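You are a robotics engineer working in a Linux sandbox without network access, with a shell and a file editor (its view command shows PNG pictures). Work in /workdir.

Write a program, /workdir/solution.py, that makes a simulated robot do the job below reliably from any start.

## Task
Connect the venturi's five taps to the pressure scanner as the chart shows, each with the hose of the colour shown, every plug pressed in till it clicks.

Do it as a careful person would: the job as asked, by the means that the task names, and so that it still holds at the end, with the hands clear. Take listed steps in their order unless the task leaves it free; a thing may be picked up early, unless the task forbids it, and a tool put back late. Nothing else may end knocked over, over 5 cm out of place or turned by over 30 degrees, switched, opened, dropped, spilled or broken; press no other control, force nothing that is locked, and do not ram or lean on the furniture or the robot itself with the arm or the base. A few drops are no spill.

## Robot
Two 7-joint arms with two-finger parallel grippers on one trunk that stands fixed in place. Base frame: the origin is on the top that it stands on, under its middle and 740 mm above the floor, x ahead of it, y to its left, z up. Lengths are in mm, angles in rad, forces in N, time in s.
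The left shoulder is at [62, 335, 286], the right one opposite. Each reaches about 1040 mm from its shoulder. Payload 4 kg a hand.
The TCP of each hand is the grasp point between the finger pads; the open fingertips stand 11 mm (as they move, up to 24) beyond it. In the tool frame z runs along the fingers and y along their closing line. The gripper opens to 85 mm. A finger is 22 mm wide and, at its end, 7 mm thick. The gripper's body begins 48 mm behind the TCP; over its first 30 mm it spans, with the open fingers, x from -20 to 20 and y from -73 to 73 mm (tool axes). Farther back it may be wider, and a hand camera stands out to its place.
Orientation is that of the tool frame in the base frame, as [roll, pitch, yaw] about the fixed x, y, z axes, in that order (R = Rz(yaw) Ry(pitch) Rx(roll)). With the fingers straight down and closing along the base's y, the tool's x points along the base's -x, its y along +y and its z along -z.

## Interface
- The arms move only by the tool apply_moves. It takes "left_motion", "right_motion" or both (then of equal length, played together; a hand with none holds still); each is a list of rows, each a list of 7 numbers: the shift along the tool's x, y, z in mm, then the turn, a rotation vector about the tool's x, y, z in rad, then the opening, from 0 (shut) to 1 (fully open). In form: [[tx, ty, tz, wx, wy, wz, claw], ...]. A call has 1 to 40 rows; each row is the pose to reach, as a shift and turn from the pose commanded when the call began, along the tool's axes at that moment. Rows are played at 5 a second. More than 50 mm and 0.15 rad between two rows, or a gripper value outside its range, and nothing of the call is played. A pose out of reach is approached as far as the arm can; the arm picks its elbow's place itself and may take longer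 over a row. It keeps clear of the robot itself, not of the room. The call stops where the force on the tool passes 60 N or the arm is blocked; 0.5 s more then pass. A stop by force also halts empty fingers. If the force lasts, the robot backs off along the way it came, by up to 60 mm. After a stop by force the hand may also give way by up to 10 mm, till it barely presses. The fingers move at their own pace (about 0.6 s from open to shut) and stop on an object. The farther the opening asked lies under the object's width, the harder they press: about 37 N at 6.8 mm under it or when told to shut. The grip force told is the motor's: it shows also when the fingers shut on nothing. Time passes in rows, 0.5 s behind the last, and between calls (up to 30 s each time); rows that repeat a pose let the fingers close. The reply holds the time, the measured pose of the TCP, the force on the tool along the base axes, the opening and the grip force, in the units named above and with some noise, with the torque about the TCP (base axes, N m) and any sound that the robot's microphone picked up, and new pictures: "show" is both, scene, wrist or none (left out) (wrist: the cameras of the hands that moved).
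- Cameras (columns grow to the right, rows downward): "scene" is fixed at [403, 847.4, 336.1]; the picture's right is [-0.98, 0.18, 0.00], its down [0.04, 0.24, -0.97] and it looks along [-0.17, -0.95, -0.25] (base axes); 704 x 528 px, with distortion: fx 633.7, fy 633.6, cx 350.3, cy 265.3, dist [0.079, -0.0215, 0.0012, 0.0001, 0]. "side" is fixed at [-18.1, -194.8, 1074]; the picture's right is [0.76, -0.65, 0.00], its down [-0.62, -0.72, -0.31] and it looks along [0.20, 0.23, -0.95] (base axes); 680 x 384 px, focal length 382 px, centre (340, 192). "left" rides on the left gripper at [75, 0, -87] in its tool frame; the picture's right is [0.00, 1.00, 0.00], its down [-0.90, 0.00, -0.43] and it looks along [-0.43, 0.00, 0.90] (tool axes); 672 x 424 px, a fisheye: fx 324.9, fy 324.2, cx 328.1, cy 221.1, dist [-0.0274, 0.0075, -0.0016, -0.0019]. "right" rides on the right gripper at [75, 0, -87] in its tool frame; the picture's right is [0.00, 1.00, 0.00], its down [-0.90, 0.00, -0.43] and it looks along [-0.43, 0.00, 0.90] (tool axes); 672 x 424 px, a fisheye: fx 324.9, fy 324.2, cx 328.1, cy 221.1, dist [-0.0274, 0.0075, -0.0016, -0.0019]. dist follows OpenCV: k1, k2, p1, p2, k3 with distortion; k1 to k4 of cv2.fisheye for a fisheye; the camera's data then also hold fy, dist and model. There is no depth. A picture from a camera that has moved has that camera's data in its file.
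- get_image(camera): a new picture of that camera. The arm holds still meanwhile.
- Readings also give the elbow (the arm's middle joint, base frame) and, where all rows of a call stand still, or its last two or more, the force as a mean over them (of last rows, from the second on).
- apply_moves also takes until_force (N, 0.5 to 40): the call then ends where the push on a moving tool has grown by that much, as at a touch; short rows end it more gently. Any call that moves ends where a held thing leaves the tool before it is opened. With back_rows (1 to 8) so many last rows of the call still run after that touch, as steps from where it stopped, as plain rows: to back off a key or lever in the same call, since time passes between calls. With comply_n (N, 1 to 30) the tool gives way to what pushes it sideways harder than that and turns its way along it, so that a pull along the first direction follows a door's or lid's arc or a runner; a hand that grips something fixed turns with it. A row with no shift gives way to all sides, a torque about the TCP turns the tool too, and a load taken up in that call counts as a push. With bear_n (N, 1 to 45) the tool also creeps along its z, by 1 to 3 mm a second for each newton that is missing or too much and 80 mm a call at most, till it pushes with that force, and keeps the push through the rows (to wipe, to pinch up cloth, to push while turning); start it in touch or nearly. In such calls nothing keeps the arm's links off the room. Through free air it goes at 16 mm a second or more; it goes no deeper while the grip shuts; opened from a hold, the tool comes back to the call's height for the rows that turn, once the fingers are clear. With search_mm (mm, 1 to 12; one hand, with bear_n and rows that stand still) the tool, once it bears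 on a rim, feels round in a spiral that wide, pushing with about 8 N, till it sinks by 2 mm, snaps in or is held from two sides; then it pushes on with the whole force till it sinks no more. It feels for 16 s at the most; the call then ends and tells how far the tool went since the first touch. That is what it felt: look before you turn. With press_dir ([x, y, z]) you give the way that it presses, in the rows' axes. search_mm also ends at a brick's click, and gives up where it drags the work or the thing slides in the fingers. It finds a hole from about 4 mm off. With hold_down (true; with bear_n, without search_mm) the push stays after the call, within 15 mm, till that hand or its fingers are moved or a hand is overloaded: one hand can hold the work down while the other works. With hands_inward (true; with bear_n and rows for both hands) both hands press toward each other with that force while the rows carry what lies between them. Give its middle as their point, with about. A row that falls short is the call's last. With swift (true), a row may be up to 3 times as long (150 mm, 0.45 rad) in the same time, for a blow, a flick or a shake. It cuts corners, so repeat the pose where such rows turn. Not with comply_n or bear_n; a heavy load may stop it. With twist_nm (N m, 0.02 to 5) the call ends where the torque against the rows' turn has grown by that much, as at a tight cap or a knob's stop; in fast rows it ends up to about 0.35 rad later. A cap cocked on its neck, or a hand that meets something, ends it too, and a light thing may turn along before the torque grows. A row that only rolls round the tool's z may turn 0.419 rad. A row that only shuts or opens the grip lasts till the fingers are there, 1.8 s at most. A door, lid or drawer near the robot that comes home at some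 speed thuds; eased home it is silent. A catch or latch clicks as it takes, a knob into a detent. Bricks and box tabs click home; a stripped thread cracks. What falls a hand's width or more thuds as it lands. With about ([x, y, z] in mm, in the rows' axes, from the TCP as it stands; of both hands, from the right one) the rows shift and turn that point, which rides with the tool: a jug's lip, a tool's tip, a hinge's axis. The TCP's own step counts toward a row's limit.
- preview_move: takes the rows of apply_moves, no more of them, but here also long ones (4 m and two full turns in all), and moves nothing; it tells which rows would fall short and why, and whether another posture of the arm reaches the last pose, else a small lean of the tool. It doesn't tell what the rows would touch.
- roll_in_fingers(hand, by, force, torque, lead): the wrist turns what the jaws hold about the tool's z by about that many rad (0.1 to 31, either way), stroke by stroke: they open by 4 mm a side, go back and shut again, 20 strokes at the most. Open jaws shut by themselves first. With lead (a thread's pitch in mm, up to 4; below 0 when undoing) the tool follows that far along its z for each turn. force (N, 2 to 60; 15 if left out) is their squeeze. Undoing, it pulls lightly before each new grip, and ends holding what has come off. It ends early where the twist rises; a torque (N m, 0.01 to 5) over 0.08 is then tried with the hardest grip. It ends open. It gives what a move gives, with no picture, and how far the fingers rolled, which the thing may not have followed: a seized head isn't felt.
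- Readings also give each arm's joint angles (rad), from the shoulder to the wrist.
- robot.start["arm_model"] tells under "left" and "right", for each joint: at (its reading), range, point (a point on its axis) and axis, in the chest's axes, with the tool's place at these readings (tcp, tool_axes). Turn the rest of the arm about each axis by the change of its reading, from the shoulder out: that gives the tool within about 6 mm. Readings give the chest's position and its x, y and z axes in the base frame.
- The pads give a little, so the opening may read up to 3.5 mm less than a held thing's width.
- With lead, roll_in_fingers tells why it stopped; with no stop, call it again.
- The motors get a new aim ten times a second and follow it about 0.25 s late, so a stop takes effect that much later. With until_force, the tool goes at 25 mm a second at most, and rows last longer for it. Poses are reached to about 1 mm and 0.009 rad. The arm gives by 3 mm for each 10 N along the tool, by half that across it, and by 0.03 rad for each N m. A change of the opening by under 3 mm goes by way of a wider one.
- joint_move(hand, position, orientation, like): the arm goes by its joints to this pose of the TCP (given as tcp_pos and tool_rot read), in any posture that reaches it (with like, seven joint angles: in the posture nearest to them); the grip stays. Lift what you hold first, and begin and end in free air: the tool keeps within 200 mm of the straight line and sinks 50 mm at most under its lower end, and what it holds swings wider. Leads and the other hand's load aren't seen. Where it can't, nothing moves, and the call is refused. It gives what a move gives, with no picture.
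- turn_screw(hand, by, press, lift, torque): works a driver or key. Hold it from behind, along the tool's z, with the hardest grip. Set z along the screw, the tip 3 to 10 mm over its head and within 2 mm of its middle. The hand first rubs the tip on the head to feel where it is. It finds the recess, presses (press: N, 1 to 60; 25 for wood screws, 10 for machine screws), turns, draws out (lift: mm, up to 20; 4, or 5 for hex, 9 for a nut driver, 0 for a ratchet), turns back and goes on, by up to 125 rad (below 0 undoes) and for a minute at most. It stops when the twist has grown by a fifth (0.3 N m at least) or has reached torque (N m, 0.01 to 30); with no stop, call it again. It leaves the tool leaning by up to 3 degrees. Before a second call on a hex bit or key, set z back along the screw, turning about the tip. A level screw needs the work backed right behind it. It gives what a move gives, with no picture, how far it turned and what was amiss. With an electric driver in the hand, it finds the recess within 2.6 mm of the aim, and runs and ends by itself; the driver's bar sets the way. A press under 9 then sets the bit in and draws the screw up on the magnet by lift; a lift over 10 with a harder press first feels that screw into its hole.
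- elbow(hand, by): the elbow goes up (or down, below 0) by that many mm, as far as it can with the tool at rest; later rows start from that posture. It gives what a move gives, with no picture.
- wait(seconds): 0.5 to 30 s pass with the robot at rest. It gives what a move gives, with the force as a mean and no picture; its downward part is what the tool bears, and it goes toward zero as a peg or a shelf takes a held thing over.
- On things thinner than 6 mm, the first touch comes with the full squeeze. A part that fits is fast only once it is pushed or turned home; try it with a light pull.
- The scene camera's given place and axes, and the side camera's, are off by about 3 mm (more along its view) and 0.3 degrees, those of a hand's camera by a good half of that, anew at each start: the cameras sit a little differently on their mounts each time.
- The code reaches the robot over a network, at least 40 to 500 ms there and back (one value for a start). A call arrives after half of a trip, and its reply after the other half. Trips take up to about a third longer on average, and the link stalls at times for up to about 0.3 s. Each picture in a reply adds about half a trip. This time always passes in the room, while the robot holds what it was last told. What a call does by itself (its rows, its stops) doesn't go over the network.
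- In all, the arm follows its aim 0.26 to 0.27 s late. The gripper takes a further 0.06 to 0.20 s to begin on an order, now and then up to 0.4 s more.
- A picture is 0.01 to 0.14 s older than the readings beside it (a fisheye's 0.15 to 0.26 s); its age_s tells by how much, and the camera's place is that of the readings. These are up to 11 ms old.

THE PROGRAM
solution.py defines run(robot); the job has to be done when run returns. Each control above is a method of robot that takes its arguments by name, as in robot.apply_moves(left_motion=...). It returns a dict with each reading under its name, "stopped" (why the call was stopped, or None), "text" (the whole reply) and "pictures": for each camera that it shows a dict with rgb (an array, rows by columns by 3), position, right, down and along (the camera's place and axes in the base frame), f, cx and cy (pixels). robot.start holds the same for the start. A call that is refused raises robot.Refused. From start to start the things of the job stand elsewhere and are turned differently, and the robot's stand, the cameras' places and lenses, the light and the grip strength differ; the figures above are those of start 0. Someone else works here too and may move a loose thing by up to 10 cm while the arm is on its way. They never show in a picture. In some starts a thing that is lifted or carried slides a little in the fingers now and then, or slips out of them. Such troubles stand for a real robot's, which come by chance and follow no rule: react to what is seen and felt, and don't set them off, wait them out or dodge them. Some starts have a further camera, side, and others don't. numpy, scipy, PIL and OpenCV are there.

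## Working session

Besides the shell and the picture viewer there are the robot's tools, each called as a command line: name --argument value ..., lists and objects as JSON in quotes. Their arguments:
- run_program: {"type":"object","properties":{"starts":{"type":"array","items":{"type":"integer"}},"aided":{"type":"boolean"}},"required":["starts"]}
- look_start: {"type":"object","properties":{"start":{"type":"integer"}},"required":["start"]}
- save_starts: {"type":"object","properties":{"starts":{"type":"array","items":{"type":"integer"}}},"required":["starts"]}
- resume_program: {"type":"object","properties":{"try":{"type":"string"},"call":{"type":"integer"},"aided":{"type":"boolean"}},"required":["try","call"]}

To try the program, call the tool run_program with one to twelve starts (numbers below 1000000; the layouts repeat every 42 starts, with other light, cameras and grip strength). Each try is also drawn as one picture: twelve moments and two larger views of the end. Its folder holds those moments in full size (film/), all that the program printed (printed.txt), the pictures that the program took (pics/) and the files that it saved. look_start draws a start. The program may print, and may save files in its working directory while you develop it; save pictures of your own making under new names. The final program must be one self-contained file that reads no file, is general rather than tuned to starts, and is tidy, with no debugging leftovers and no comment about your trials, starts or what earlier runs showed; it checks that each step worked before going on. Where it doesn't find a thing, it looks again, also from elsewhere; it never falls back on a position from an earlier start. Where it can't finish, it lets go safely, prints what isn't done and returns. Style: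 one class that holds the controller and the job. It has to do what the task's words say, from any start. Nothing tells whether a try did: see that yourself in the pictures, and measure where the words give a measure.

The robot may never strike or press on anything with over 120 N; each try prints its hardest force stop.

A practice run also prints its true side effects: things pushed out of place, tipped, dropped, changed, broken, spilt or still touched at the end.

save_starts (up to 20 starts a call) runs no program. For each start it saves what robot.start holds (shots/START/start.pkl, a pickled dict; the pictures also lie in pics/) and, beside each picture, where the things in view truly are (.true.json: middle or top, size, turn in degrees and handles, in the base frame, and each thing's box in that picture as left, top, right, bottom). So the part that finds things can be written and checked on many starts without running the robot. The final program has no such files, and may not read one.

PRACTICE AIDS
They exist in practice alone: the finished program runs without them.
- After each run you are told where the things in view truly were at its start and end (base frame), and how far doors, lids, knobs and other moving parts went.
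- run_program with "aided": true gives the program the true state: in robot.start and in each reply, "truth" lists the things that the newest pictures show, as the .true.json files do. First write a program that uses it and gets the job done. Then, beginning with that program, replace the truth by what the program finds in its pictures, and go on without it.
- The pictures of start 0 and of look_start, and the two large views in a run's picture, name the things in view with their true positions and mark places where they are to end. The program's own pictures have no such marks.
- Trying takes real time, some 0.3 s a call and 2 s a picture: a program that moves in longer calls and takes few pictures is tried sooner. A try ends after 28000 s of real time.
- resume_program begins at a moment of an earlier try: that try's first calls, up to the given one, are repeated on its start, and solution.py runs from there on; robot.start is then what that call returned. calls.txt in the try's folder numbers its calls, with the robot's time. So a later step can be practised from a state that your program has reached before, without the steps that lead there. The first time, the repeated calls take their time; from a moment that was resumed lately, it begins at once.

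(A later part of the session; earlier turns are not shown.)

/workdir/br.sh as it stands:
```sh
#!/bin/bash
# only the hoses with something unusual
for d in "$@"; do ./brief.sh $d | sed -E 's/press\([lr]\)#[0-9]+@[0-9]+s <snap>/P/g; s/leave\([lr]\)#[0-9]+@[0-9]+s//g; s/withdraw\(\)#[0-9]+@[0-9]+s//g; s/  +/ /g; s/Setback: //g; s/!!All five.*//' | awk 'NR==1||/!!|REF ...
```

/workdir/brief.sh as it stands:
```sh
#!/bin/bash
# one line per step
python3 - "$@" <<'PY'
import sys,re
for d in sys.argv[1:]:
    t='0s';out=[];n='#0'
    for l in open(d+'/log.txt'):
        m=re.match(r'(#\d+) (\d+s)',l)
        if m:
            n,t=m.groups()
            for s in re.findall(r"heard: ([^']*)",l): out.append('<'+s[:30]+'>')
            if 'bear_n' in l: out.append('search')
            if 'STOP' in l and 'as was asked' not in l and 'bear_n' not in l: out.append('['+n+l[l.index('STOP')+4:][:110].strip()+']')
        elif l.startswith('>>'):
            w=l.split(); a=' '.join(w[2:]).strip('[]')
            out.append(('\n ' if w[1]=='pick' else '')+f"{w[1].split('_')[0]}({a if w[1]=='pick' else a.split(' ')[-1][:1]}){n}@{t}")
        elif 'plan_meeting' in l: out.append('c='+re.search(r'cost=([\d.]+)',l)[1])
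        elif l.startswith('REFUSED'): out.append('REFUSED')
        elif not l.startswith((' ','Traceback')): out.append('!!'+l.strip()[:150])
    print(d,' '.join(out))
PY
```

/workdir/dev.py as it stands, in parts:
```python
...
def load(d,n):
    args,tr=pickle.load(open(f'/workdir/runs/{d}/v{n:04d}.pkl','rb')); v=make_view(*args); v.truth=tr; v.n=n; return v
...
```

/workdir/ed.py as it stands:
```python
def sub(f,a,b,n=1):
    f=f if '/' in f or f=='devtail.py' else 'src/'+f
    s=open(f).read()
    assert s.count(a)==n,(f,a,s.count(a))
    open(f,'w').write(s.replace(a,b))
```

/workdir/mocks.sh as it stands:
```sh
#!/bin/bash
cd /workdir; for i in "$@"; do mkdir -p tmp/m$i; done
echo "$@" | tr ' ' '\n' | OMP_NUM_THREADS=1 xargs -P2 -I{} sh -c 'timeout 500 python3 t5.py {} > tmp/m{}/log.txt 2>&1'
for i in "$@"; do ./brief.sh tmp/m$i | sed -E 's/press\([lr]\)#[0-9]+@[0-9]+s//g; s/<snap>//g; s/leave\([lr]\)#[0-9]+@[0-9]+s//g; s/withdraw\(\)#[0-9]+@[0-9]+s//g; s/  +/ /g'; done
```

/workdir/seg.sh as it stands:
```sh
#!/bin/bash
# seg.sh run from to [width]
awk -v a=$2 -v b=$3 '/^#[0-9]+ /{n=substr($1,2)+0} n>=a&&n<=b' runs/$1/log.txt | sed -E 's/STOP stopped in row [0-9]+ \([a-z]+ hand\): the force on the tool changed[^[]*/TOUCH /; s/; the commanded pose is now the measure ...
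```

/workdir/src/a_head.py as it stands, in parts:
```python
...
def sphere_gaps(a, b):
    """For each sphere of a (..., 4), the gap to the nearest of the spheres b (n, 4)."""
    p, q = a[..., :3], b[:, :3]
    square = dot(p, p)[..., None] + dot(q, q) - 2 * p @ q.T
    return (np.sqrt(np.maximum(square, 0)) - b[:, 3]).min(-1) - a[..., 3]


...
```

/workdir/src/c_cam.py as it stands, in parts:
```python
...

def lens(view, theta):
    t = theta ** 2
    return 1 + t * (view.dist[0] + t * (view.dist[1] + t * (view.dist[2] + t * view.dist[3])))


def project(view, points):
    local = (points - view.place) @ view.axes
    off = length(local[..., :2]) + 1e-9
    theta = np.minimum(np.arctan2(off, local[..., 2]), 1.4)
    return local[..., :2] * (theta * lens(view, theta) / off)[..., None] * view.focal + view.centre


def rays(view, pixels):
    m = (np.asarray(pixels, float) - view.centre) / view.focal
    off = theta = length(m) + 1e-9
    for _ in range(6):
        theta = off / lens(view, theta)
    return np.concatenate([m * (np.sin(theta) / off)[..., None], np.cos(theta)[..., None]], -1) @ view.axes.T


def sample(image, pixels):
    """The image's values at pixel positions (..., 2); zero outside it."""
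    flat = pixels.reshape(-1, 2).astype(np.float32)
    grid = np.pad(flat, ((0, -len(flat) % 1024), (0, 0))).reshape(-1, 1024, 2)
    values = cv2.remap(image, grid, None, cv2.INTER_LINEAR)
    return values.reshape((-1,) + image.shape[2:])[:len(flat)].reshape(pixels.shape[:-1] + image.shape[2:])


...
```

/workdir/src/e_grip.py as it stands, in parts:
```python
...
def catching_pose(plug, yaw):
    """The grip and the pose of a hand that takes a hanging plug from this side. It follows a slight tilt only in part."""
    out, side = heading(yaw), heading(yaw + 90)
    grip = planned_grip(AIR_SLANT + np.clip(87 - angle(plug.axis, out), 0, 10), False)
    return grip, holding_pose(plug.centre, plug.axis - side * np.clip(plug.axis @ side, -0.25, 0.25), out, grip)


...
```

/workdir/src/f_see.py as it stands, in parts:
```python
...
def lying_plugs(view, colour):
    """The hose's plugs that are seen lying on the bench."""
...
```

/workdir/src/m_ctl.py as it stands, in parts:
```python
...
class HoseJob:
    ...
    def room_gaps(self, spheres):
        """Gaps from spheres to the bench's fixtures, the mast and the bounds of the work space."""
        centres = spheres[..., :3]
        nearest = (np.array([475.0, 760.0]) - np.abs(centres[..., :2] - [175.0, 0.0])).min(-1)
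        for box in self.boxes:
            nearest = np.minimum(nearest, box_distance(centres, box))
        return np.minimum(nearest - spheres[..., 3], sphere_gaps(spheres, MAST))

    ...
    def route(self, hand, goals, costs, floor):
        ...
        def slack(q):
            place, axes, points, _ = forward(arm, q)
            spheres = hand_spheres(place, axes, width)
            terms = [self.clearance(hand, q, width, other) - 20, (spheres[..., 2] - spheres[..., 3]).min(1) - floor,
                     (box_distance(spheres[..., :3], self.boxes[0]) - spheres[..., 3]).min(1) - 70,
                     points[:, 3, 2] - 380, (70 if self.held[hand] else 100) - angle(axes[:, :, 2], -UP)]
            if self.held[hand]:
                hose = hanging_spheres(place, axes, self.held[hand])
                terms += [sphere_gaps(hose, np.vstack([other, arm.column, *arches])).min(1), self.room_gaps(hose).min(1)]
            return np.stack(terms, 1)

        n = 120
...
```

```bash
cd /workdir && python3 - <<'EOF'
from ed import sub
import re
s=open('src/c_cam.py').read()
a=s.index('def rays('); b=s.index('def sample(')
s=s[:a]+s[b:]
a=s.index('def lens('); b=s.index('def project(')
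s=s[:a]+s[b:]
s=s.replace('''def project(view, points):
''','''def project(view, points):
    """Where points show in a fisheye picture."""
''').replace('''    return local[..., :2] * (theta * lens(view, theta) / off)[..., None] * view.focal + view.centre
''','''    bent = theta * np.polyval([*view.dist[3::-1], 1], theta ** 2)
    return local[..., :2] * (bent / off)[..., None] * view.focal + view.centre
''')
open('src/c_cam.py','w').write(s)
sub('e_grip.py','''"""The grip and the pose of a hand that takes a hanging plug from this side. It follows a slight tilt only in part."""''','''"""The grip and the pose of a hand that takes a hanging plug from this side; it ignores a slight tilt."""''')
sub('m_ctl.py','''                terms += [sphere_gaps(hose, np.vstack([other, arm.column, *arches])).min(1), self.room_gaps(hose).min(1)]
''','''                terms += [sphere_gaps(hose, np.vstack([other, arm.column, *arches])).min(1),
                          self.room_gaps(hose).min(1)]
''')
EOF
python3 - <<'EOF'
import os; os.chdir('/workdir')
from dev import *
v=load('017_start24',108); print(v.dist,[(p.centre,p.score) for p in lying_plugs(v,'white')])
EOF
./build.sh dev && ./mocks.sh 1 7 | cut -c1-200 && rm -rf old/src018 && cp -r src old/src018
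```

```text
[-0.03  0.01 -0.   -0.  ] [(array([173.04, -79.89,   7.94]), np.float32(0.60610616)), (array([ 383.49, -129.22,    7.94]), np.float32(0.58534276))]
1626 solution.py
tmp/m1 !!MOCK LIMIT left [[ 0.75 1.1 -0.25 -0.15 0.27 2.19 2.44]] [8.58] !!MOCK LIMIT left [[ 0.73 0.96 -0.33 0.06 0.3 2.11 2.38]] [30.06] !!MOCK LIMIT left [[ 0.7 0.88 -0.64 0.27 0.54 2.04 2.28]] [54
 pick(red)#29@38s take(r)#43@45s c=2.53 plug(r)#58@56s 
 pick(blue)#80@65s take(r)#94@72s c=0.33 plug(b)#108@79s let(r)#108@79s take(l)#112@79s c=1.26 plug(b)#127@88s 
 pick(white)#151@100s take(l)#168@113s c=0.67 plug(w)#183@125s 
 pick(yellow)#206@135s take(r)#225@153s c=2.73 plug(y)#239@162s 
 pick(green)#263@174s take(r)#277@181s c=0.97 plug(g)#290@188s check()#307@188s plugged()#307@188s !!All five hoses are connected.
tmp/m7 
 pick(white)#33@48s take(l)#51@64s c=1.82 plug(w)#69@80s 
 pick(red)#91@89s take(l)#108@101s c=7.11 plug(r)#124@112s 
 pick(yellow)#146@120s take(l)#163@134s c=4.27 plug(y)#178@144s 
 pick(blue)#201@154s take(r)#217@165s c=1.77 plug(b)#232@175s 
 pick(green)#256@188s take(l)#272@201s c=1.24 plug(g)#285@209s let(l)#285@209s take(r)#289@209s c=2.11 plug(g)#308@228s check()#325@228s plugged()#325@228s !!All five hoses are connected.
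```

run_program --starts '[1,7,8,9,26,27,44,54,57,65,66,42]'

```text
start 1: the program ran to its end; ended at 710 s after 341 calls; force stops 0; side effects: none; picture: runs/018_start1/film.png
truly, at the start (base frame, mm): red pressure hose middle [287.0, -234.0, 4.0]; red hose plug middle [172.0, -211.0, 8.0], turned -88.0 degrees; red hose plug middle [400.0, -203.0, 8.0], turned -88.0 degrees; yellow pressure hose middle [320.0, -331.0, 4.0]; yellow hose plug middle [207.0, -301.0, 8.0], turned -92.0 degrees; yellow hose plug middle [435.0, -309.0, 8.0], turned -93.0 degrees; green pressure hose middle [234.0, -85.0, 4.0]; green hose plug middle [117.0, -77.0, 8.0], turned -80.0 degrees; green hose plug middle [342.0, -39.0, 8.0], turned -80.0 degrees; blue pressure hose middle [194.0, -295.0, 4.0]; blue hose plug middle [94.0, -234.0, 8.0], turned -108.0 degrees; blue hose plug middle [311.0, -304.0, 8.0], turned -108.0 degrees; white pressure hose middle [352.0, -193.0, 4.0]; white hose plug middle [243.0, -177.0, 8.0], turned -87.0 degrees; white hose plug middle [471.0, -167.0, 8.0], turned -87.0 degrees; hose chart middle [564.0, 106.0, 133.0], turned -92.0 degrees
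truly, at the end (base frame, mm): red pressure hose middle [308.0, 220.0, 105.0]; red hose plug middle [255.0, 270.0, 57.0], turned -54.0 degrees; red hose plug middle [375.0, 215.0, 55.0], turned -153.0 degrees; yellow pressure hose middle [321.0, 173.0, 108.0]; yellow hose plug middle [375.0, 105.0, 55.0], turned 47.0 degrees; yellow hose plug middle [255.0, 215.0, 57.0], turned 139.0 degrees; green pressure hose middle [325.0, 202.0, 110.0]; green hose plug middle [255.0, 160.0, 57.0], turned -58.0 degrees; green hose plug middle [375.0, 270.0, 55.0], turned -105.0 degrees; blue pressure hose middle [320.0, 104.0, 108.0]; blue hose plug middle [375.0, 50.0, 55.0], turned 115.0 degrees; blue hose plug middle [255.0, 105.0, 57.0], turned 103.0 degrees; white pressure hose middle [327.0, 89.0, 100.0]; white hose plug middle [255.0, 50.0, 57.0], turned -34.0 degrees; white hose plug middle [375.0, 160.0, 55.0], turned -30.0 degrees; cell thumb nut middle [375.0, 615.0, 8.0], turned -90.0 degrees

start 7: the program ran to its end; ended at 917 s after 425 calls; force stops 0; side effects: none; picture: runs/018_start7/film.png
truly, at the start (base frame, mm): red pressure hose middle [195.0, -195.0, 4.0]; red hose plug middle [79.0, -174.0, 8.0], turned -87.0 degrees; red hose plug middle [307.0, -163.0, 8.0], turned -87.0 degrees; yellow pressure hose middle [345.0, -263.0, 4.0]; yellow hose plug middle [229.0, -280.0, 8.0], turned -69.0 degrees; yellow hose plug middle [442.0, -196.0, 8.0], turned -68.0 degrees; green pressure hose middle [291.0, -45.0, 4.0]; green hose plug middle [176.0, -22.0, 8.0], turned -88.0 degrees; green hose plug middle [404.0, -13.0, 8.0], turned -88.0 degrees; blue pressure hose middle [250.0, -241.0, 4.0]; blue hose plug middle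 [136.0, -219.0, 8.0], turned -90.0 degrees; blue hose plug middle [364.0, -220.0, 8.0], turned -90.0 degrees; white pressure hose middle [355.0, -65.0, 7.0]; white hose plug middle [250.0, -15.0, 8.0], turned -102.0 degrees; white hose plug middle [473.0, -64.0, 8.0], turned -103.0 degrees; hose chart middle [487.0, 237.0, 133.0], turned -92.0 degrees
truly, at the end (base frame, mm): red pressure hose middle [252.0, 286.0, 98.0]; red hose plug middle [205.0, 320.0, 57.0], turned 168.0 degrees; red hose plug middle [325.0, 265.0, 55.0], turned 100.0 degrees; yellow pressure hose middle [265.0, 222.0, 106.0]; yellow hose plug middle [325.0, 155.0, 56.0], turned 119.0 degrees; yellow hose plug middle [205.0, 265.0, 57.0], turned 158.0 degrees; green pressure hose middle [251.0, 278.0, 108.0]; green hose plug middle [325.0, 320.0, 55.0], turned 153.0 degrees; green hose plug middle [205.0, 210.0, 58.0], turned 132.0 degrees; blue pressure hose middle [265.0, 115.0, 111.0]; blue hose plug middle [204.0, 155.0, 57.0], turned -89.0 degrees; blue hose plug middle [325.0, 100.0, 55.0], turned 130.0 degrees; white pressure hose middle [258.0, 170.0, 105.0]; white hose plug middle [325.0, 210.0, 55.0], turned 12.0 degrees; white hose plug middle [205.0, 100.0, 57.0], turned 169.0 degrees; yellow wedge baffle middle [192.0, 641.0, 5.0], turned -160.0 degrees

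start 8: the program ran to its end; ended at 758 s after 398 calls; force stops 0; side effects: none; picture: runs/018_start8/film.png
truly, at the start (base frame, mm): red pressure hose middle [247.0, -166.0, 4.0]; red hose plug middle [131.0, -148.0, 8.0], turned -86.0 degrees; red hose plug middle [358.0, -131.0, 8.0], turned -86.0 degrees; yellow pressure hose middle [255.0, -320.0, 4.0]; yellow hose plug middle [160.0, -253.0, 8.0], turned -112.0 degrees; yellow hose plug middle [371.0, -338.0, 8.0], turned -112.0 degrees; green pressure hose middle [303.0, -57.0, 4.0]; green hose plug middle [187.0, -40.0, 8.0], turned -85.0 degrees; green hose plug middle [414.0, -20.0, 8.0], turned -85.0 degrees; blue pressure hose middle [155.0, -253.0, 4.0]; blue hose plug middle [42.0, -223.0, 8.0], turned -92.0 degrees; blue hose plug middle [270.0, -230.0, 8.0], turned -92.0 degrees; white pressure hose middle [365.0, -127.0, 4.0]; white hose plug middle [248.0, -128.0, 8.0], turned -76.0 degrees; white hose plug middle [469.0, -74.0, 8.0], turned -76.0 degrees; venturi logbook middle [578.0, -290.0, 7.0], turned -177.0 degrees
truly, at the end (base frame, mm): red pressure hose middle [249.0, 283.0, 96.0]; red hose plug middle [205.0, 320.0, 57.0], turned 167.0 degrees; red hose plug middle [325.0, 265.0, 55.0], turned 127.0 degrees; yellow pressure hose middle [272.0, 217.0, 101.0]; yellow hose plug middle [205.0, 266.0, 57.0], turned -40.0 degrees; yellow hose plug middle [325.0, 155.0, 55.0], turned 133.0 degrees; green pressure hose middle [276.0, 256.0, 105.0]; green hose plug middle [205.0, 210.0, 57.0], turned 28.0 degrees; green hose plug middle [325.0, 320.0, 55.0], turned -57.0 degrees; blue pressure hose middle [250.0, 109.0, 102.0]; blue hose plug middle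 [205.0, 155.0, 57.0], turned -138.0 degrees; blue hose plug middle [325.0, 100.0, 55.0], turned 165.0 degrees; white pressure hose middle [275.0, 144.0, 105.0]; white hose plug middle [205.0, 100.0, 57.0], turned 15.0 degrees; white hose plug middle [325.0, 210.0, 55.0], turned -117.0 degrees; cell thumb nut middle [325.0, 665.0, 8.0], turned -90.0 degrees

start 9: the program ran to its end; ended at 663 s after 344 calls; force stops 0; side effects: none; picture: runs/018_start9/film.png
truly, at the start (base frame, mm): red pressure hose middle [375.0, -227.0, 4.0]; red hose plug middle [260.0, -230.0, 8.0], turned -76.0 degrees; red hose plug middle [482.0, -176.0, 8.0], turned -77.0 degrees; yellow pressure hose middle [305.0, -370.0, 4.0]; yellow hose plug middle [189.0, -388.0, 8.0], turned -68.0 degrees; yellow hose plug middle [401.0, -304.0, 8.0], turned -68.0 degrees; green pressure hose middle [209.0, -50.0, 4.0]; green hose plug middle [98.0, -12.0, 8.0], turned -95.0 degrees; green hose plug middle [325.0, -34.0, 8.0], turned -95.0 degrees; blue pressure hose middle [288.0, -283.0, 4.0]; blue hose plug middle [175.0, -251.0, 8.0], turned -92.0 degrees; blue hose plug middle [403.0, -261.0, 8.0], turned -92.0 degrees; white pressure hose middle [265.0, -184.0, 4.0]; white hose plug middle [151.0, -157.0, 8.0], turned -90.0 degrees; white hose plug middle [379.0, -157.0, 8.0], turned -90.0 degrees; hose chart middle [563.0, 198.0, 133.0], turned -94.0 degrees
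truly, at the end (base frame, mm): red pressure hose middle [312.0, 216.0, 103.0]; red hose plug middle [255.0, 270.0, 57.0], turned -68.0 degrees; red hose plug middle [375.0, 215.0, 55.0], turned -36.0 degrees; yellow pressure hose middle [326.0, 166.0, 107.0]; yellow hose plug middle [255.0, 215.0, 57.0], turned -45.0 degrees; yellow hose plug middle [375.0, 105.0, 55.0], turned 95.0 degrees; green pressure hose middle [324.0, 201.0, 108.0]; green hose plug middle [255.0, 160.0, 57.0], turned -73.0 degrees; green hose plug middle [375.0, 270.0, 55.0], turned -96.0 degrees; blue pressure hose middle [307.0, 62.0, 111.0]; blue hose plug middle [255.0, 105.0, 57.0], turned -88.0 degrees; blue hose plug middle [375.0, 50.0, 55.0], turned 135.0 degrees; white pressure hose middle [322.0, 89.0, 104.0]; white hose plug middle [255.0, 50.0, 57.0], turned -105.0 degrees; white hose plug middle [375.0, 160.0, 55.0], turned -97.0 degrees

start 26: the program ran to its end; ended at 797 s after 376 calls; force stops 0; side effects: none; picture: runs/018_start26/film.png
truly, at the start (base frame, mm): red pressure hose middle [221.0, -84.0, 6.0]; red hose plug middle [111.0, -34.0, 8.0], turned -102.0 degrees; red hose plug middle [334.0, -78.0, 8.0], turned -100.0 degrees; yellow pressure hose middle [230.0, -325.0, 4.0]; yellow hose plug middle [139.0, -251.0, 8.0], turned -116.0 degrees; yellow hose plug middle [344.0, -350.0, 8.0], turned -116.0 degrees; green pressure hose middle [350.0, -122.0, 13.0]; green hose plug middle [237.0, -102.0, 8.0], turned -87.0 degrees; green hose plug middle [465.0, -88.0, 8.0], turned -87.0 degrees; blue pressure hose middle [317.0, -235.0, 4.0]; blue hose plug middle [200.0, -223.0, 8.0], turned -82.0 degrees; blue hose plug middle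 [426.0, -193.0, 8.0], turned -82.0 degrees; white pressure hose middle [283.0, -180.0, 4.0]; white hose plug middle [166.0, -180.0, 8.0], turned -77.0 degrees; white hose plug middle [388.0, -129.0, 8.0], turned -77.0 degrees; hose chart middle [564.0, 173.0, 133.0], turned -83.0 degrees
truly, at the end (base frame, mm): red pressure hose middle [309.0, 227.0, 101.0]; red hose plug middle [255.0, 270.0, 57.0], turned -46.0 degrees; red hose plug middle [375.0, 215.0, 55.0], turned 140.0 degrees; yellow pressure hose middle [325.0, 169.0, 106.0]; yellow hose plug middle [255.0, 215.0, 57.0], turned -42.0 degrees; yellow hose plug middle [375.0, 105.0, 55.0], turned 137.0 degrees; green pressure hose middle [327.0, 208.0, 107.0]; green hose plug middle [255.0, 160.0, 57.0], turned 55.0 degrees; green hose plug middle [375.0, 270.0, 55.0], turned -41.0 degrees; blue pressure hose middle [306.0, 57.0, 113.0]; blue hose plug middle [255.0, 105.0, 57.0], turned -73.0 degrees; blue hose plug middle [375.0, 50.0, 55.0], turned 179.0 degrees; white pressure hose middle [324.0, 91.0, 105.0]; white hose plug middle [255.0, 50.0, 57.0], turned -46.0 degrees; white hose plug middle [375.0, 160.0, 55.0], turned -122.0 degrees; cell thumb nut middle [310.0, 615.0, 8.0], turned -90.0 degrees

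start 27: the program ran to its end; ended at 699 s after 353 calls; force stops 0; side effects: none; picture: runs/018_start27/film.png
truly, at the start (base frame, mm): red pressure hose middle [378.0, -139.0, 4.0]; red hose plug middle [283.0, -69.0, 8.0], turned -113.0 degrees; red hose plug middle [493.0, -159.0, 8.0], turned -114.0 degrees; yellow pressure hose middle [256.0, -331.0, 4.0]; yellow hose plug middle [144.0, -297.0, 8.0], turned -94.0 degrees; yellow hose plug middle [371.0, -312.0, 8.0], turned -94.0 degrees; green pressure hose middle [206.0, -110.0, 4.0]; green hose plug middle [112.0, -40.0, 8.0], turned -114.0 degrees; green hose plug middle [321.0, -130.0, 8.0], turned -113.0 degrees; blue pressure hose middle [358.0, -252.0, 4.0]; blue hose plug middle [241.0, -250.0, 8.0], turned -78.0 degrees; blue hose plug middle [464.0, -201.0, 8.0], turned -78.0 degrees; white pressure hose middle [329.0, -81.0, 16.0]; white hose plug middle [215.0, -90.0, 8.0], turned 85.0 degrees; white hose plug middle [428.0, -137.0, 8.0], turned 71.0 degrees; hose chart middle [584.0, 198.0, 133.0], turned -92.0 degrees
truly, at the end (base frame, mm): red pressure hose middle [313.0, 216.0, 106.0]; red hose plug middle [255.0, 270.0, 57.0], turned -66.0 degrees; red hose plug middle [375.0, 215.0, 55.0], turned -47.0 degrees; yellow pressure hose middle [312.0, 155.0, 107.0]; yellow hose plug middle [255.0, 215.0, 57.0], turned -61.0 degrees; yellow hose plug middle [375.0, 105.0, 55.0], turned 141.0 degrees; green pressure hose middle [324.0, 207.0, 108.0]; green hose plug middle [255.0, 160.0, 57.0], turned 36.0 degrees; green hose plug middle [375.0, 270.0, 55.0], turned -48.0 degrees; blue pressure hose middle [319.0, 102.0, 109.0]; blue hose plug middle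 [375.0, 50.0, 55.0], turned 116.0 degrees; blue hose plug middle [255.0, 105.0, 57.0], turned 107.0 degrees; white pressure hose middle [323.0, 90.0, 105.0]; white hose plug middle [375.0, 160.0, 55.0], turned -119.0 degrees; white hose plug middle [255.0, 50.0, 57.0], turned -31.0 degrees; cell thumb nut middle [310.0, 615.0, 8.0], turned -90.0 degrees

start 44: the program ran to its end; ended at 834 s after 393 calls; force stops 0; side effects: none; picture: runs/018_start44/film.png
truly, at the start (base frame, mm): red pressure hose middle [202.0, -36.0, 5.0]; red hose plug middle [102.0, 27.0, 8.0], turned -109.0 degrees; red hose plug middle [319.0, -50.0, 9.0], turned -110.0 degrees; yellow pressure hose middle [245.0, -285.0, 4.0]; yellow hose plug middle [132.0, -256.0, 8.0], turned -91.0 degrees; yellow hose plug middle [360.0, -261.0, 8.0], turned -91.0 degrees; green pressure hose middle [288.0, -44.0, 4.0]; green hose plug middle [183.0, 8.0, 8.0], turned -103.0 degrees; green hose plug middle [405.0, -44.0, 8.0], turned -103.0 degrees; blue pressure hose middle [334.0, -202.0, 4.0]; blue hose plug middle [221.0, -168.0, 8.0], turned -94.0 degrees; blue hose plug middle [449.0, -182.0, 8.0], turned -94.0 degrees; white pressure hose middle [293.0, -91.0, 6.0]; white hose plug middle [198.0, -29.0, 9.0], turned -112.0 degrees; white hose plug middle [407.0, -88.0, 8.0], turned -99.0 degrees; venturi logbook middle [628.0, -290.0, 7.0], turned -177.0 degrees
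truly, at the end (base frame, mm): red pressure hose middle [308.0, 273.0, 112.0]; red hose plug middle [255.0, 320.0, 57.0], turned -42.0 degrees; red hose plug middle [375.0, 265.0, 55.0], turned -146.0 degrees; yellow pressure hose middle [323.0, 218.0, 110.0]; yellow hose plug middle [255.0, 265.0, 57.0], turned -39.0 degrees; yellow hose plug middle [375.0, 155.0, 55.0], turned 139.0 degrees; green pressure hose middle [328.0, 256.0, 110.0]; green hose plug middle [255.0, 210.0, 57.0], turned 11.0 degrees; green hose plug middle [375.0, 320.0, 55.0], turned -14.0 degrees; blue pressure hose middle [319.0, 154.0, 109.0]; blue hose plug middle [375.0, 100.0, 55.0], turned 111.0 degrees; blue hose plug middle [255.0, 155.0, 57.0], turned 113.0 degrees; white pressure hose middle [325.0, 140.0, 107.0]; white hose plug middle [375.0, 210.0, 55.0], turned -141.0 degrees; white hose plug middle [255.0, 100.0, 57.0], turned -15.0 degrees; cell thumb nut middle [310.0, 665.0, 8.0], turned -90.0 degrees

start 54: the program ran to its end; ended at 890 s after 410 calls; force stops 0; side effects: none; picture: runs/018_start54/film.png
truly, at the start (base frame, mm): red pressure hose middle [344.0, -188.0, 4.0]; red hose plug middle [229.0, -164.0, 8.0], turned -89.0 degrees; red hose plug middle [457.0, -158.0, 8.0], turned -89.0 degrees; yellow pressure hose middle [320.0, -267.0, 4.0]; yellow hose plug middle [204.0, -251.0, 8.0], turned -85.0 degrees; yellow hose plug middle [431.0, -230.0, 8.0], turned -85.0 degrees; green pressure hose middle [210.0, -11.0, 4.0]; green hose plug middle [99.0, 26.0, 8.0], turned -95.0 degrees; green hose plug middle [326.0, 6.0, 8.0], turned -95.0 degrees; blue pressure hose middle [213.0, -220.0, 4.0]; blue hose plug middle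 [105.0, -183.0, 8.0], turned -102.0 degrees; blue hose plug middle [328.0, -228.0, 8.0], turned -102.0 degrees; white pressure hose middle [285.0, -70.0, 5.0]; white hose plug middle [186.0, -9.0, 8.0], turned -110.0 degrees; white hose plug middle [401.0, -75.0, 8.0], turned -105.0 degrees; hose chart middle [537.0, 98.0, 133.0], turned -91.0 degrees
truly, at the end (base frame, mm): red pressure hose middle [277.0, 310.0, 93.0]; red hose plug middle [325.0, 265.0, 55.0], turned 75.0 degrees; red hose plug middle [205.0, 320.0, 57.0], turned -16.0 degrees; yellow pressure hose middle [267.0, 224.0, 103.0]; yellow hose plug middle [325.0, 155.0, 55.0], turned 112.0 degrees; yellow hose plug middle [205.0, 265.0, 57.0], turned 148.0 degrees; green pressure hose middle [270.0, 260.0, 106.0]; green hose plug middle [204.0, 210.0, 57.0], turned 8.0 degrees; green hose plug middle [325.0, 320.0, 55.0], turned -133.0 degrees; blue pressure hose middle [264.0, 114.0, 115.0]; blue hose plug middle [205.0, 155.0, 57.0], turned -99.0 degrees; blue hose plug middle [325.0, 100.0, 55.0], turned -127.0 degrees; white pressure hose middle [260.0, 158.0, 95.0]; white hose plug middle [205.0, 100.0, 57.0], turned 35.0 degrees; white hose plug middle [325.0, 210.0, 55.0], turned -136.0 degrees; cell thumb nut middle [325.0, 665.0, 8.0], turned -90.0 degrees

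start 57: the program ran to its end; ended at 903 s after 389 calls; force stops 0; side effects: none; picture: runs/018_start57/film.png
truly, at the start (base frame, mm): red pressure hose middle [325.0, -99.0, 12.0]; red hose plug middle [234.0, -25.0, 8.0], turned -117.0 degrees; red hose plug middle [438.0, -129.0, 8.0], turned -119.0 degrees; yellow pressure hose middle [195.0, -288.0, 4.0]; yellow hose plug middle [82.0, -257.0, 8.0], turned -93.0 degrees; yellow hose plug middle [310.0, -267.0, 8.0], turned -93.0 degrees; green pressure hose middle [190.0, -41.0, 4.0]; green hose plug middle [84.0, 10.0, 8.0], turned -102.0 degrees; green hose plug middle [307.0, -39.0, 8.0], turned -103.0 degrees; blue pressure hose middle [265.0, -182.0, 4.0]; blue hose plug middle [148.0, -190.0, 8.0], turned -73.0 degrees; blue hose plug middle [365.0, -122.0, 8.0], turned -73.0 degrees; white pressure hose middle [280.0, -89.0, 4.0]; white hose plug middle [163.0, -97.0, 8.0], turned -73.0 degrees; white hose plug middle [381.0, -30.0, 8.0], turned -73.0 degrees; hose chart middle [497.0, 228.0, 133.0], turned -83.0 degrees
truly, at the end (base frame, mm): red pressure hose middle [278.0, 310.0, 101.0]; red hose plug middle [325.0, 265.0, 55.0], turned 43.0 degrees; red hose plug middle [205.0, 320.0, 57.0], turned -23.0 degrees; yellow pressure hose middle [276.0, 222.0, 104.0]; yellow hose plug middle [325.0, 155.0, 55.0], turned 95.0 degrees; yellow hose plug middle [205.0, 265.0, 57.0], turned 58.0 degrees; green pressure hose middle [274.0, 251.0, 106.0]; green hose plug middle [205.0, 210.0, 57.0], turned -71.0 degrees; green hose plug middle [325.0, 320.0, 55.0], turned -100.0 degrees; blue pressure hose middle [280.0, 146.0, 109.0]; blue hose plug middle [325.0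, 100.0, 55.0], turned 39.0 degrees; blue hose plug middle [205.0, 155.0, 57.0], turned -2.0 degrees; white pressure hose middle [250.0, 166.0, 92.0]; white hose plug middle [325.0, 210.0, 55.0], turned 153.0 degrees; white hose plug middle [205.0, 100.0, 57.0], turned 156.0 degrees; cell thumb nut middle [325.0, 665.0, 8.0], turned -90.0 degrees

start 65: the program ran to its end; ended at 856 s after 472 calls; force stops 0; side effects: none; picture: runs/018_start65/film.png
truly, at the start (base frame, mm): red pressure hose middle [424.0, -98.0, 4.0]; red hose plug middle [335.0, -21.0, 8.0], turned -117.0 degrees; red hose plug middle [537.0, -126.0, 8.0], turned -117.0 degrees; yellow pressure hose middle [257.0, -340.0, 4.0]; yellow hose plug middle [144.0, -313.0, 8.0], turned -90.0 degrees; yellow hose plug middle [372.0, -314.0, 8.0], turned -90.0 degrees; green pressure hose middle [228.0, -87.0, 4.0]; green hose plug middle [115.0, -55.0, 8.0], turned -93.0 degrees; green hose plug middle [343.0, -65.0, 8.0], turned -93.0 degrees; blue pressure hose middle [331.0, -262.0, 4.0]; blue hose plug middle [213.0, -267.0, 8.0], turned -74.0 degrees; blue hose plug middle [433.0, -206.0, 8.0], turned -74.0 degrees; white pressure hose middle [188.0, -192.0, 4.0]; white hose plug middle [79.0, -151.0, 8.0], turned -97.0 degrees; white hose plug middle [305.0, -179.0, 8.0], turned -97.0 degrees; hose chart middle [576.0, 142.0, 133.0], turned -96.0 degrees
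truly, at the end (base frame, mm): red pressure hose middle [312.0, 218.0, 106.0]; red hose plug middle [375.0, 215.0, 55.0], turned -59.0 degrees; red hose plug middle [255.0, 270.0, 57.0], turned -79.0 degrees; yellow pressure hose middle [326.0, 169.0, 109.0]; yellow hose plug middle [255.0, 215.0, 57.0], turned -36.0 degrees; yellow hose plug middle [375.0, 105.0, 55.0], turned 113.0 degrees; green pressure hose middle [323.0, 202.0, 110.0]; green hose plug middle [255.0, 160.0, 57.0], turned -69.0 degrees; green hose plug middle [375.0, 270.0, 55.0], turned -99.0 degrees; blue pressure hose middle [305.0, 56.0, 113.0]; blue hose plug middle [254.0, 105.0, 57.0], turned -77.0 degrees; blue hose plug middle [375.0, 50.0, 55.0], turned -161.0 degrees; white pressure hose middle [324.0, 93.0, 105.0]; white hose plug middle [255.0, 50.0, 57.0], turned -46.0 degrees; white hose plug middle [375.0, 160.0, 55.0], turned -126.0 degrees; cell thumb nut middle [375.0, 615.0, 8.0], turned -90.0 degrees

start 66: the program ran to its end; ended at 872 s after 386 calls; force stops 0; side effects: none; picture: runs/018_start66/film.png
truly, at the start (base frame, mm): red pressure hose middle [206.0, -174.0, 4.0]; red hose plug middle [92.0, -146.0, 8.0], turned -91.0 degrees; red hose plug middle [320.0, -149.0, 8.0], turned -91.0 degrees; yellow pressure hose middle [304.0, -276.0, 4.0]; yellow hose plug middle [188.0, -268.0, 8.0], turned -81.0 degrees; yellow hose plug middle [413.0, -232.0, 8.0], turned -81.0 degrees; green pressure hose middle [205.0, -58.0, 4.0]; green hose plug middle [85.0, -58.0, 8.0], turned -78.0 degrees; green hose plug middle [308.0, -10.0, 8.0], turned -78.0 degrees; blue pressure hose middle [212.0, -228.0, 4.0]; blue hose plug middle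 [104.0, -182.0, 8.0], turned -100.0 degrees; blue hose plug middle [329.0, -222.0, 8.0], turned -100.0 degrees; white pressure hose middle [270.0, -128.0, 4.0]; white hose plug middle [167.0, -78.0, 8.0], turned -103.0 degrees; white hose plug middle [390.0, -130.0, 8.0], turned -103.0 degrees; hose chart middle [511.0, 209.0, 133.0], turned -87.0 degrees
truly, at the end (base frame, mm): red pressure hose middle [250.0, 285.0, 97.0]; red hose plug middle [205.0, 320.0, 57.0], turned 166.0 degrees; red hose plug middle [325.0, 265.0, 55.0], turned 112.0 degrees; yellow pressure hose middle [264.0, 221.0, 100.0]; yellow hose plug middle [205.0, 265.0, 57.0], turned 63.0 degrees; yellow hose plug middle [325.0, 155.0, 55.0], turned -178.0 degrees; green pressure hose middle [272.0, 253.0, 107.0]; green hose plug middle [205.0, 210.0, 57.0], turned -62.0 degrees; green hose plug middle [325.0, 320.0, 55.0], turned -110.0 degrees; blue pressure hose middle [256.0, 104.0, 111.0]; blue hose plug middle [204.0, 155.0, 57.0], turned -69.0 degrees; blue hose plug middle [325.0, 100.0, 56.0], turned -140.0 degrees; white pressure hose middle [250.0, 169.0, 96.0]; white hose plug middle [325.0, 210.0, 55.0], turned 157.0 degrees; white hose plug middle [205.0, 100.0, 57.0], turned 157.0 degrees; cell thumb nut middle [325.0, 665.0, 8.0], turned -90.0 degrees

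start 42: the program ran to its end; ended at 886 s after 401 calls; force stops 0; side effects: none; picture: runs/018_start42/film.png
truly, at the start (base frame, mm): red pressure hose middle [180.0, -68.0, 9.0]; red hose plug middle [63.0, -62.0, 8.0], turned -80.0 degrees; red hose plug middle [287.0, -23.0, 8.0], turned -80.0 degrees; yellow pressure hose middle [197.0, -320.0, 4.0]; yellow hose plug middle [102.0, -252.0, 8.0], turned -113.0 degrees; yellow hose plug middle [312.0, -340.0, 8.0], turned -113.0 degrees; green pressure hose middle [260.0, -43.0, 4.0]; green hose plug middle [152.0, 2.0, 8.0], turned -99.0 degrees; green hose plug middle [377.0, -35.0, 8.0], turned -99.0 degrees; blue pressure hose middle [280.0, -181.0, 4.0]; blue hose plug middle [162.0, -183.0, 8.0], turned -76.0 degrees; blue hose plug middle [383.0, -127.0, 8.0], turned -76.0 degrees; white pressure hose middle [294.0, -114.0, 4.0]; white hose plug middle [177.0, -103.0, 8.0], turned -82.0 degrees; white hose plug middle [403.0, -72.0, 8.0], turned -82.0 degrees; hose chart middle [532.0, 223.0, 133.0], turned -86.0 degrees
truly, at the end (base frame, mm): red pressure hose middle [283.0, 311.0, 93.0]; red hose plug middle [325.0, 265.0, 55.0], turned 6.0 degrees; red hose plug middle [205.0, 320.0, 57.0], turned -4.0 degrees; yellow pressure hose middle [275.0, 220.0, 107.0]; yellow hose plug middle [325.0, 155.0, 55.0], turned 91.0 degrees; yellow hose plug middle [205.0, 264.0, 57.0], turned 65.0 degrees; green pressure hose middle [253.0, 278.0, 106.0]; green hose plug middle [325.0, 320.0, 55.0], turned 177.0 degrees; green hose plug middle [205.0, 210.0, 57.0], turned 113.0 degrees; blue pressure hose middle [259.0, 113.0, 110.0]; blue hose plug middle [205.0, 155.0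, 57.0], turned 9.0 degrees; blue hose plug middle [325.0, 100.0, 55.0], turned -118.0 degrees; white pressure hose middle [271.0, 147.0, 103.0]; white hose plug middle [204.0, 100.0, 58.0], turned 14.0 degrees; white hose plug middle [325.0, 210.0, 55.0], turned -129.0 degrees; cell thumb nut middle [325.0, 665.0, 8.0], turned -90.0 degrees
```

```bash
cd /workdir && ./br.sh runs/018_start* | cut -c1-420; tail -qn1 runs/018_start*/log.txt
```

```text
runs/018_start1 
runs/018_start26 
runs/018_start27 
runs/018_start42 
 pick(yellow)#175@375s take(r)#191@406s c=0.34 plug(y)#209@430s let(r)#209@430s take(l)#213@436s c=4.73 !!no clear way for the right arm take(l)#218@479s c=4.74 plug(y)#240@519s P P search 
runs/018_start44 
 pick(green)#242@517s !!the hose no longer lies free where it was seen 
runs/018_start54 
 pick(white)#90@210s take(l)#108@248s c=2.22 !!the hanging plug was not found take(l)#128@285s c=2.48 plug(w)#151@334s P P 
runs/018_start57 
 pick(red)#31@76s take(l)#49@120s c=6.41 REFUSED c=8.80 plug(r)#78@187s P P 
 pick(green)#243@568s !!the hose no longer lies free where it was seen 
runs/018_start65 
 pick(red)#93@199s take(l)#112@237s c=0.82 c=5.44 !!the fingers missed the hanging plug take(l)#169@291s c=1.41 !!the fingers missed the hanging plug set(l)#218@337s 
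 pick(yellow)#283@494s take(r)#300@528s c=2.13 REFUSED plug(y)#322@556s P P 
runs/018_start66 
 pick(yellow)#154@358s take(l)#174@401s c=5.24 plug(y)#194@437s P press(l)#201@455s <pop> let(l)#204@464s !!the plug in the left hand did not click take(r)#208@471s c=5.16 plug(y)#233@524s P P 
runs/018_start7 
 pick(green)#225@504s take(l)#248@552s c=1.67 REFUSED REFUSED REFUSED REFUSED REFUSED REFUSED REFUSED REFUSED !!no clear way for the left arm take(l)#250@557s c=1.58 REFUSED REFUSED REFUSED REFUSED REFUSED REFUSED REFUSED REFUSED !!no clear way for the left arm set(l)#250@557s REFUSED REFUSED REFUSED 
runs/018_start8 
runs/018_start9 
END ['white', 'red', 'yellow', 'green', 'blue'] 10 709.6 1340
END ['red', 'white', 'yellow', 'green', 'blue'] 10 797.2 1549
END ['red', 'white', 'yellow', 'green', 'blue'] 10 698.5 1423
END ['red', 'white', 'yellow', 'green', 'blue'] 10 886.3 1648
END ['red', 'white', 'yellow', 'green', 'blue'] 10 833.7 1520
END ['red', 'white', 'yellow', 'green', 'blue'] 10 889.7 1618
END ['red', 'white', 'yellow', 'green', 'blue'] 10 902.6 1591
END ['white', 'red', 'yellow', 'green', 'blue'] 10 855.7 1776
END ['red', 'white', 'yellow', 'green', 'blue'] 10 871.8 1578
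END ['red', 'white', 'yellow', 'green', 'blue'] 10 916.7 1676
END ['red', 'white', 'yellow', 'green', 'blue'] 10 758.1 1547
END ['white', 'red', 'yellow', 'green', 'blue'] 10 662.6 1408
```

```bash
cd /workdir && ./seg.sh 018_start7 234 258 190 | grep -v plug_near | sed 's/joint_move it found no way there; nothing moved//'; echo; grep -h "REFUSED" runs/01[5-8]*/log.txt | sed -E 's/\[.*//' | sort | uniq -c
```

```text
#234 522s wait 
 = lying_plugs [{centre=[398.68 -12.33 7.91] axis=[ 1. 0.03 -0. ] score=0.53} {centre=[183.7 -21.04 7.94] axis=[-1. -0.04 -0.01] score=0.42}] 
 = plan_pick {hold={centre=[398.68 -12.33 7.91] axis=[ 1. 0.03 -0. ] index=0 cost=2.54 opening=40.00} hand=left grip={centre=[-0.63 0. 25.05] axis=[0.67 0. 0.74]} lean=[0. 0. 1.] costs=[6.49
#236 525s joint r [ 329.3 -512.2 380.6] F[-1. 1. -0.] w84.9 q[-0.3 0.02 0.31 1.61 -0.01 1.52 0.6 ] 
#237 529s joint l [391.1 233.1 370.5] F[ 1. -0. 0.] w85.0 q[-0.04 -0.08 -0.03 1.8 -0.34 1.26 -0.86] 
#238 532s joint l [252.2 5.9 386.2] F[ 1. 0. -0.] w85.0 q[ 0.57 -0.19 -0.01 2. -0.67 1. -0.23] 
#239 535s joint l [ 312.1 -154.8 304.4] F[ 0. -1. -0.] w85.0 q[ 0.88 0.17 -0.09 2.06 -1.23 0.23 0.21] 
#240 539s joint l [380.3 -13.4 165.2] F[-0. -1. 0.] w85.0 q[ 1.29 0.53 -0.03 2.12 -1.8 -0.85 0.67] 
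#242 541s apply l [380.9 -13.7 84.8] F[-0. -0. -0.] w85.0 
#244 543s apply l [381.3 -13.9 49.6] F[ 0. -0. 0.] w25.1 
#245 545s apply l [380.8 -12.8 24.3] F[ 0. -0. 0.] w25.1 {'until_force': 8} 
#246 547s apply l [380.8 -12.9 24.5] F[-0. -0. 1.] w16.2 
 = held_plug {centre=[-1.32 -0.65 25.61] axis=[ 0.68 -0.01 0.73] score=0.90} 
#248 552s apply l [381.7 -12.7 304.3] F[ 1. -0. -0.] w16.2 
>> take_other_end [green left]
 = held_plug {centre=[-1.54 -0.6 25.95] axis=[ 0.69 -0.01 0.73] score=0.88} 
 = plan_meeting {cost=1.67 socket={left:[325.38 319.67 48.09] right:[205.06 209.96 49.88]} lean={left:75.00 right:195.00} yaw=168.00 spot=[400. -90. 180.]} 
#250 557s joint l [ 376.7 -291.6 412.7] F[ 0. 1. -0.] w16.2 q[ 1.03 0.36 -0.25 1.68 -1.46 -0.36 0.42] 
REFUSED  [1.031, 0.361, -0.253, 1.684, -1.463, -0.358, 0.419] [0.797, 0.462, -0.457, 1.441, -0.821, 0.312, -0.331] [-0.297, 0.019, 0.309, 1.606
REFUSED  [1.031, 0.361, -0.253, 1.684, -1.463, -0.358, 0.419] [0.864, 0.435, -0.392, 1.502, -0.982, 0.25, -0.145] [-0.297, 0.019, 0.309, 1.606,
REFUSED  [1.031, 0.361, -0.253, 1.684, -1.463, -0.358, 0.419] [0.697, 0.51, -0.53, 1.32, -0.501, 0.662, -0.709] [-0.297, 0.019, 0.309, 1.606, -
REFUSED  [1.031, 0.361, -0.253, 1.684, -1.463, -0.358, 0.419] [0.898, 0.421, -0.364, 1.538, -1.078, 0.25, -0.032] [-0.297, 0.019, 0.309, 1.606,
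REFUSED  [1.031, 0.361, -0.253, 1.684, -1.463, -0.358, 0.419] [0.809, 0.46, -0.438, 1.441, -0.821, 0.322, -0.333] [-0.297, 0.019, 0.309, 1.606,
REFUSED  [1.031, 0.361, -0.253, 1.684, -1.463, -0.358, 0.419] [0.864, 0.435, -0.392, 1.502, -0.982, 0.25, -0.145] [-0.297, 0.019, 0.309, 1.606,
REFUSED  [1.031, 0.361, -0.253, 1.684, -1.463, -0.358, 0.419] [0.697, 0.51, -0.53, 1.32, -0.501, 0.662, -0.709] [-0.297, 0.019, 0.309, 1.606, -
REFUSED  [1.031, 0.361, -0.253, 1.684, -1.463, -0.358, 0.419] [0.898, 0.421, -0.364, 1.538, -1.078, 0.25, -0.032] [-0.297, 0.019, 0.309, 1.606,
Setback: no clear way for the left arm
>> withdraw []
>> take_other_end [green left]
 = held_plug {centre=[-1.26 -0.5 25.65] axis=[ 0.69 -0.02 0.73] score=0.83} 
 = plan_meeting {cost=1.58 socket={left:[325.38 319.67 48.09] right:[205.06 209.96 49.88]} lean={left:75.00 right:195.00} yaw=168.00 spot=[400. -90. 180.]} 
REFUSED  [1.031, 0.361, -0.253, 1.684, -1.463, -0.358, 0.419] [0.809, 0.46, -0.438, 1.441, -0.821, 0.322, -0.333] [-0.297, 0.019, 0.309, 1.606,
REFUSED  [1.031, 0.361, -0.253, 1.684, -1.463, -0.358, 0.419] [0.864, 0.436, -0.392, 1.502, -0.982, 0.25, -0.145] [-0.297, 0.019, 0.309, 1.606,
REFUSED  [1.031, 0.361, -0.253, 1.684, -1.463, -0.358, 0.419] [0.697, 0.51, -0.53, 1.32, -0.501, 0.662, -0.709] [-0.297, 0.019, 0.309, 1.606, -
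REFUSED  [1.031, 0.361, -0.253, 1.684, -1.463, -0.358, 0.419] [0.898, 0.421, -0.364, 1.538, -1.078, 0.25, -0.032] [-0.297, 0.019, 0.309, 1.606,
REFUSED  [1.031, 0.361, -0.253, 1.684, -1.463, -0.358, 0.419] [0.809, 0.46, -0.438, 1.441, -0.821, 0.322, -0.333] [-0.297, 0.019, 0.309, 1.606,
REFUSED  [1.031, 0.361, -0.253, 1.684, -1.463, -0.358, 0.419] [0.864, 0.436, -0.392, 1.502, -0.982, 0.25, -0.145] [-0.297, 0.019, 0.309, 1.606,
REFUSED  [1.031, 0.361, -0.253, 1.684, -1.463, -0.358, 0.419] [0.697, 0.51, -0.53, 1.32, -0.501, 0.662, -0.709] [-0.297, 0.019, 0.309, 1.606, -
REFUSED  [1.031, 0.361, -0.253, 1.684, -1.463, -0.358, 0.419] [0.898, 0.421, -0.364, 1.538, -1.078, 0.25, -0.032] [-0.297, 0.019, 0.309, 1.606,
Setback: no clear way for the left arm
>> withdraw []
>> set_down [left]
REFUSED  [1.031, 0.361, -0.253, 1.684, -1.463, -0.358, 0.419] [0.981, 0.485, -0.13, 1.351, -0.729, 0.578, 0.527] [-0.297, 0.019, 0.309, 1.606, 
REFUSED  [1.031, 0.361, -0.253, 1.684, -1.463, -0.358, 0.419] [1.044, 0.459, -0.171, 1.401, -0.974, 0.313, 0.182] [-0.297, 0.019, 0.309, 1.606,
REFUSED  [1.031, 0.361, -0.253, 1.684, -1.463, -0.358, 0.419] [0.985, 0.501, -0.128, 1.232, -0.73, 0.682, 0.001] [-0.297, 0.019, 0.309, 1.606, 
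#252 568s joint l [ 273.3 -370.6 439. ] F[-0. 0. -1.] w16.2 q[ 1. 0.41 -0.22 1.52 -1.18 0.25 0.43] 
#253 569s joint l [ 297.7 -376.6 445.9] F[ 0. -0. -1.] w16.2 q[ 1.01 0.46 -0.11 1.36 -0.93 0.47 0.45] 
#254 571s joint l [ 298.5 -331.5 400.4] F[-0. 1. 1.] w16.2 q[ 0.94 0.52 -0.13 1.19 -0.56 0.85 0.39] 
#255 574s joint l [ 341.8 -236.4 356. ] F[-0. 0. 1.] w16.2 q[ 0.94 0.56 -0.04 1.02 -0.3 1.27 0.41] 
#256 576s joint l [ 400.3 -108.1 352.3] F[ 0. 0. -1.] w16.2 q[ 0.9 0.61 -0.02 0.85 0.01 1.67 0.4 ] 
#257 577s joint l [ 379.9 -180.3 330.2] F[1. 0. 1.] w16.2 q[ 1. 0.77 -0.02 0.64 0.01 1.73 0.3 ] 
#258 590s apply l [ 320.5 -179.8 43. ] F[1. 1. 5.] w16.2 {'until_force': 6} 

     45 REFUSED joint_move it found no way there; nothing moved 
```

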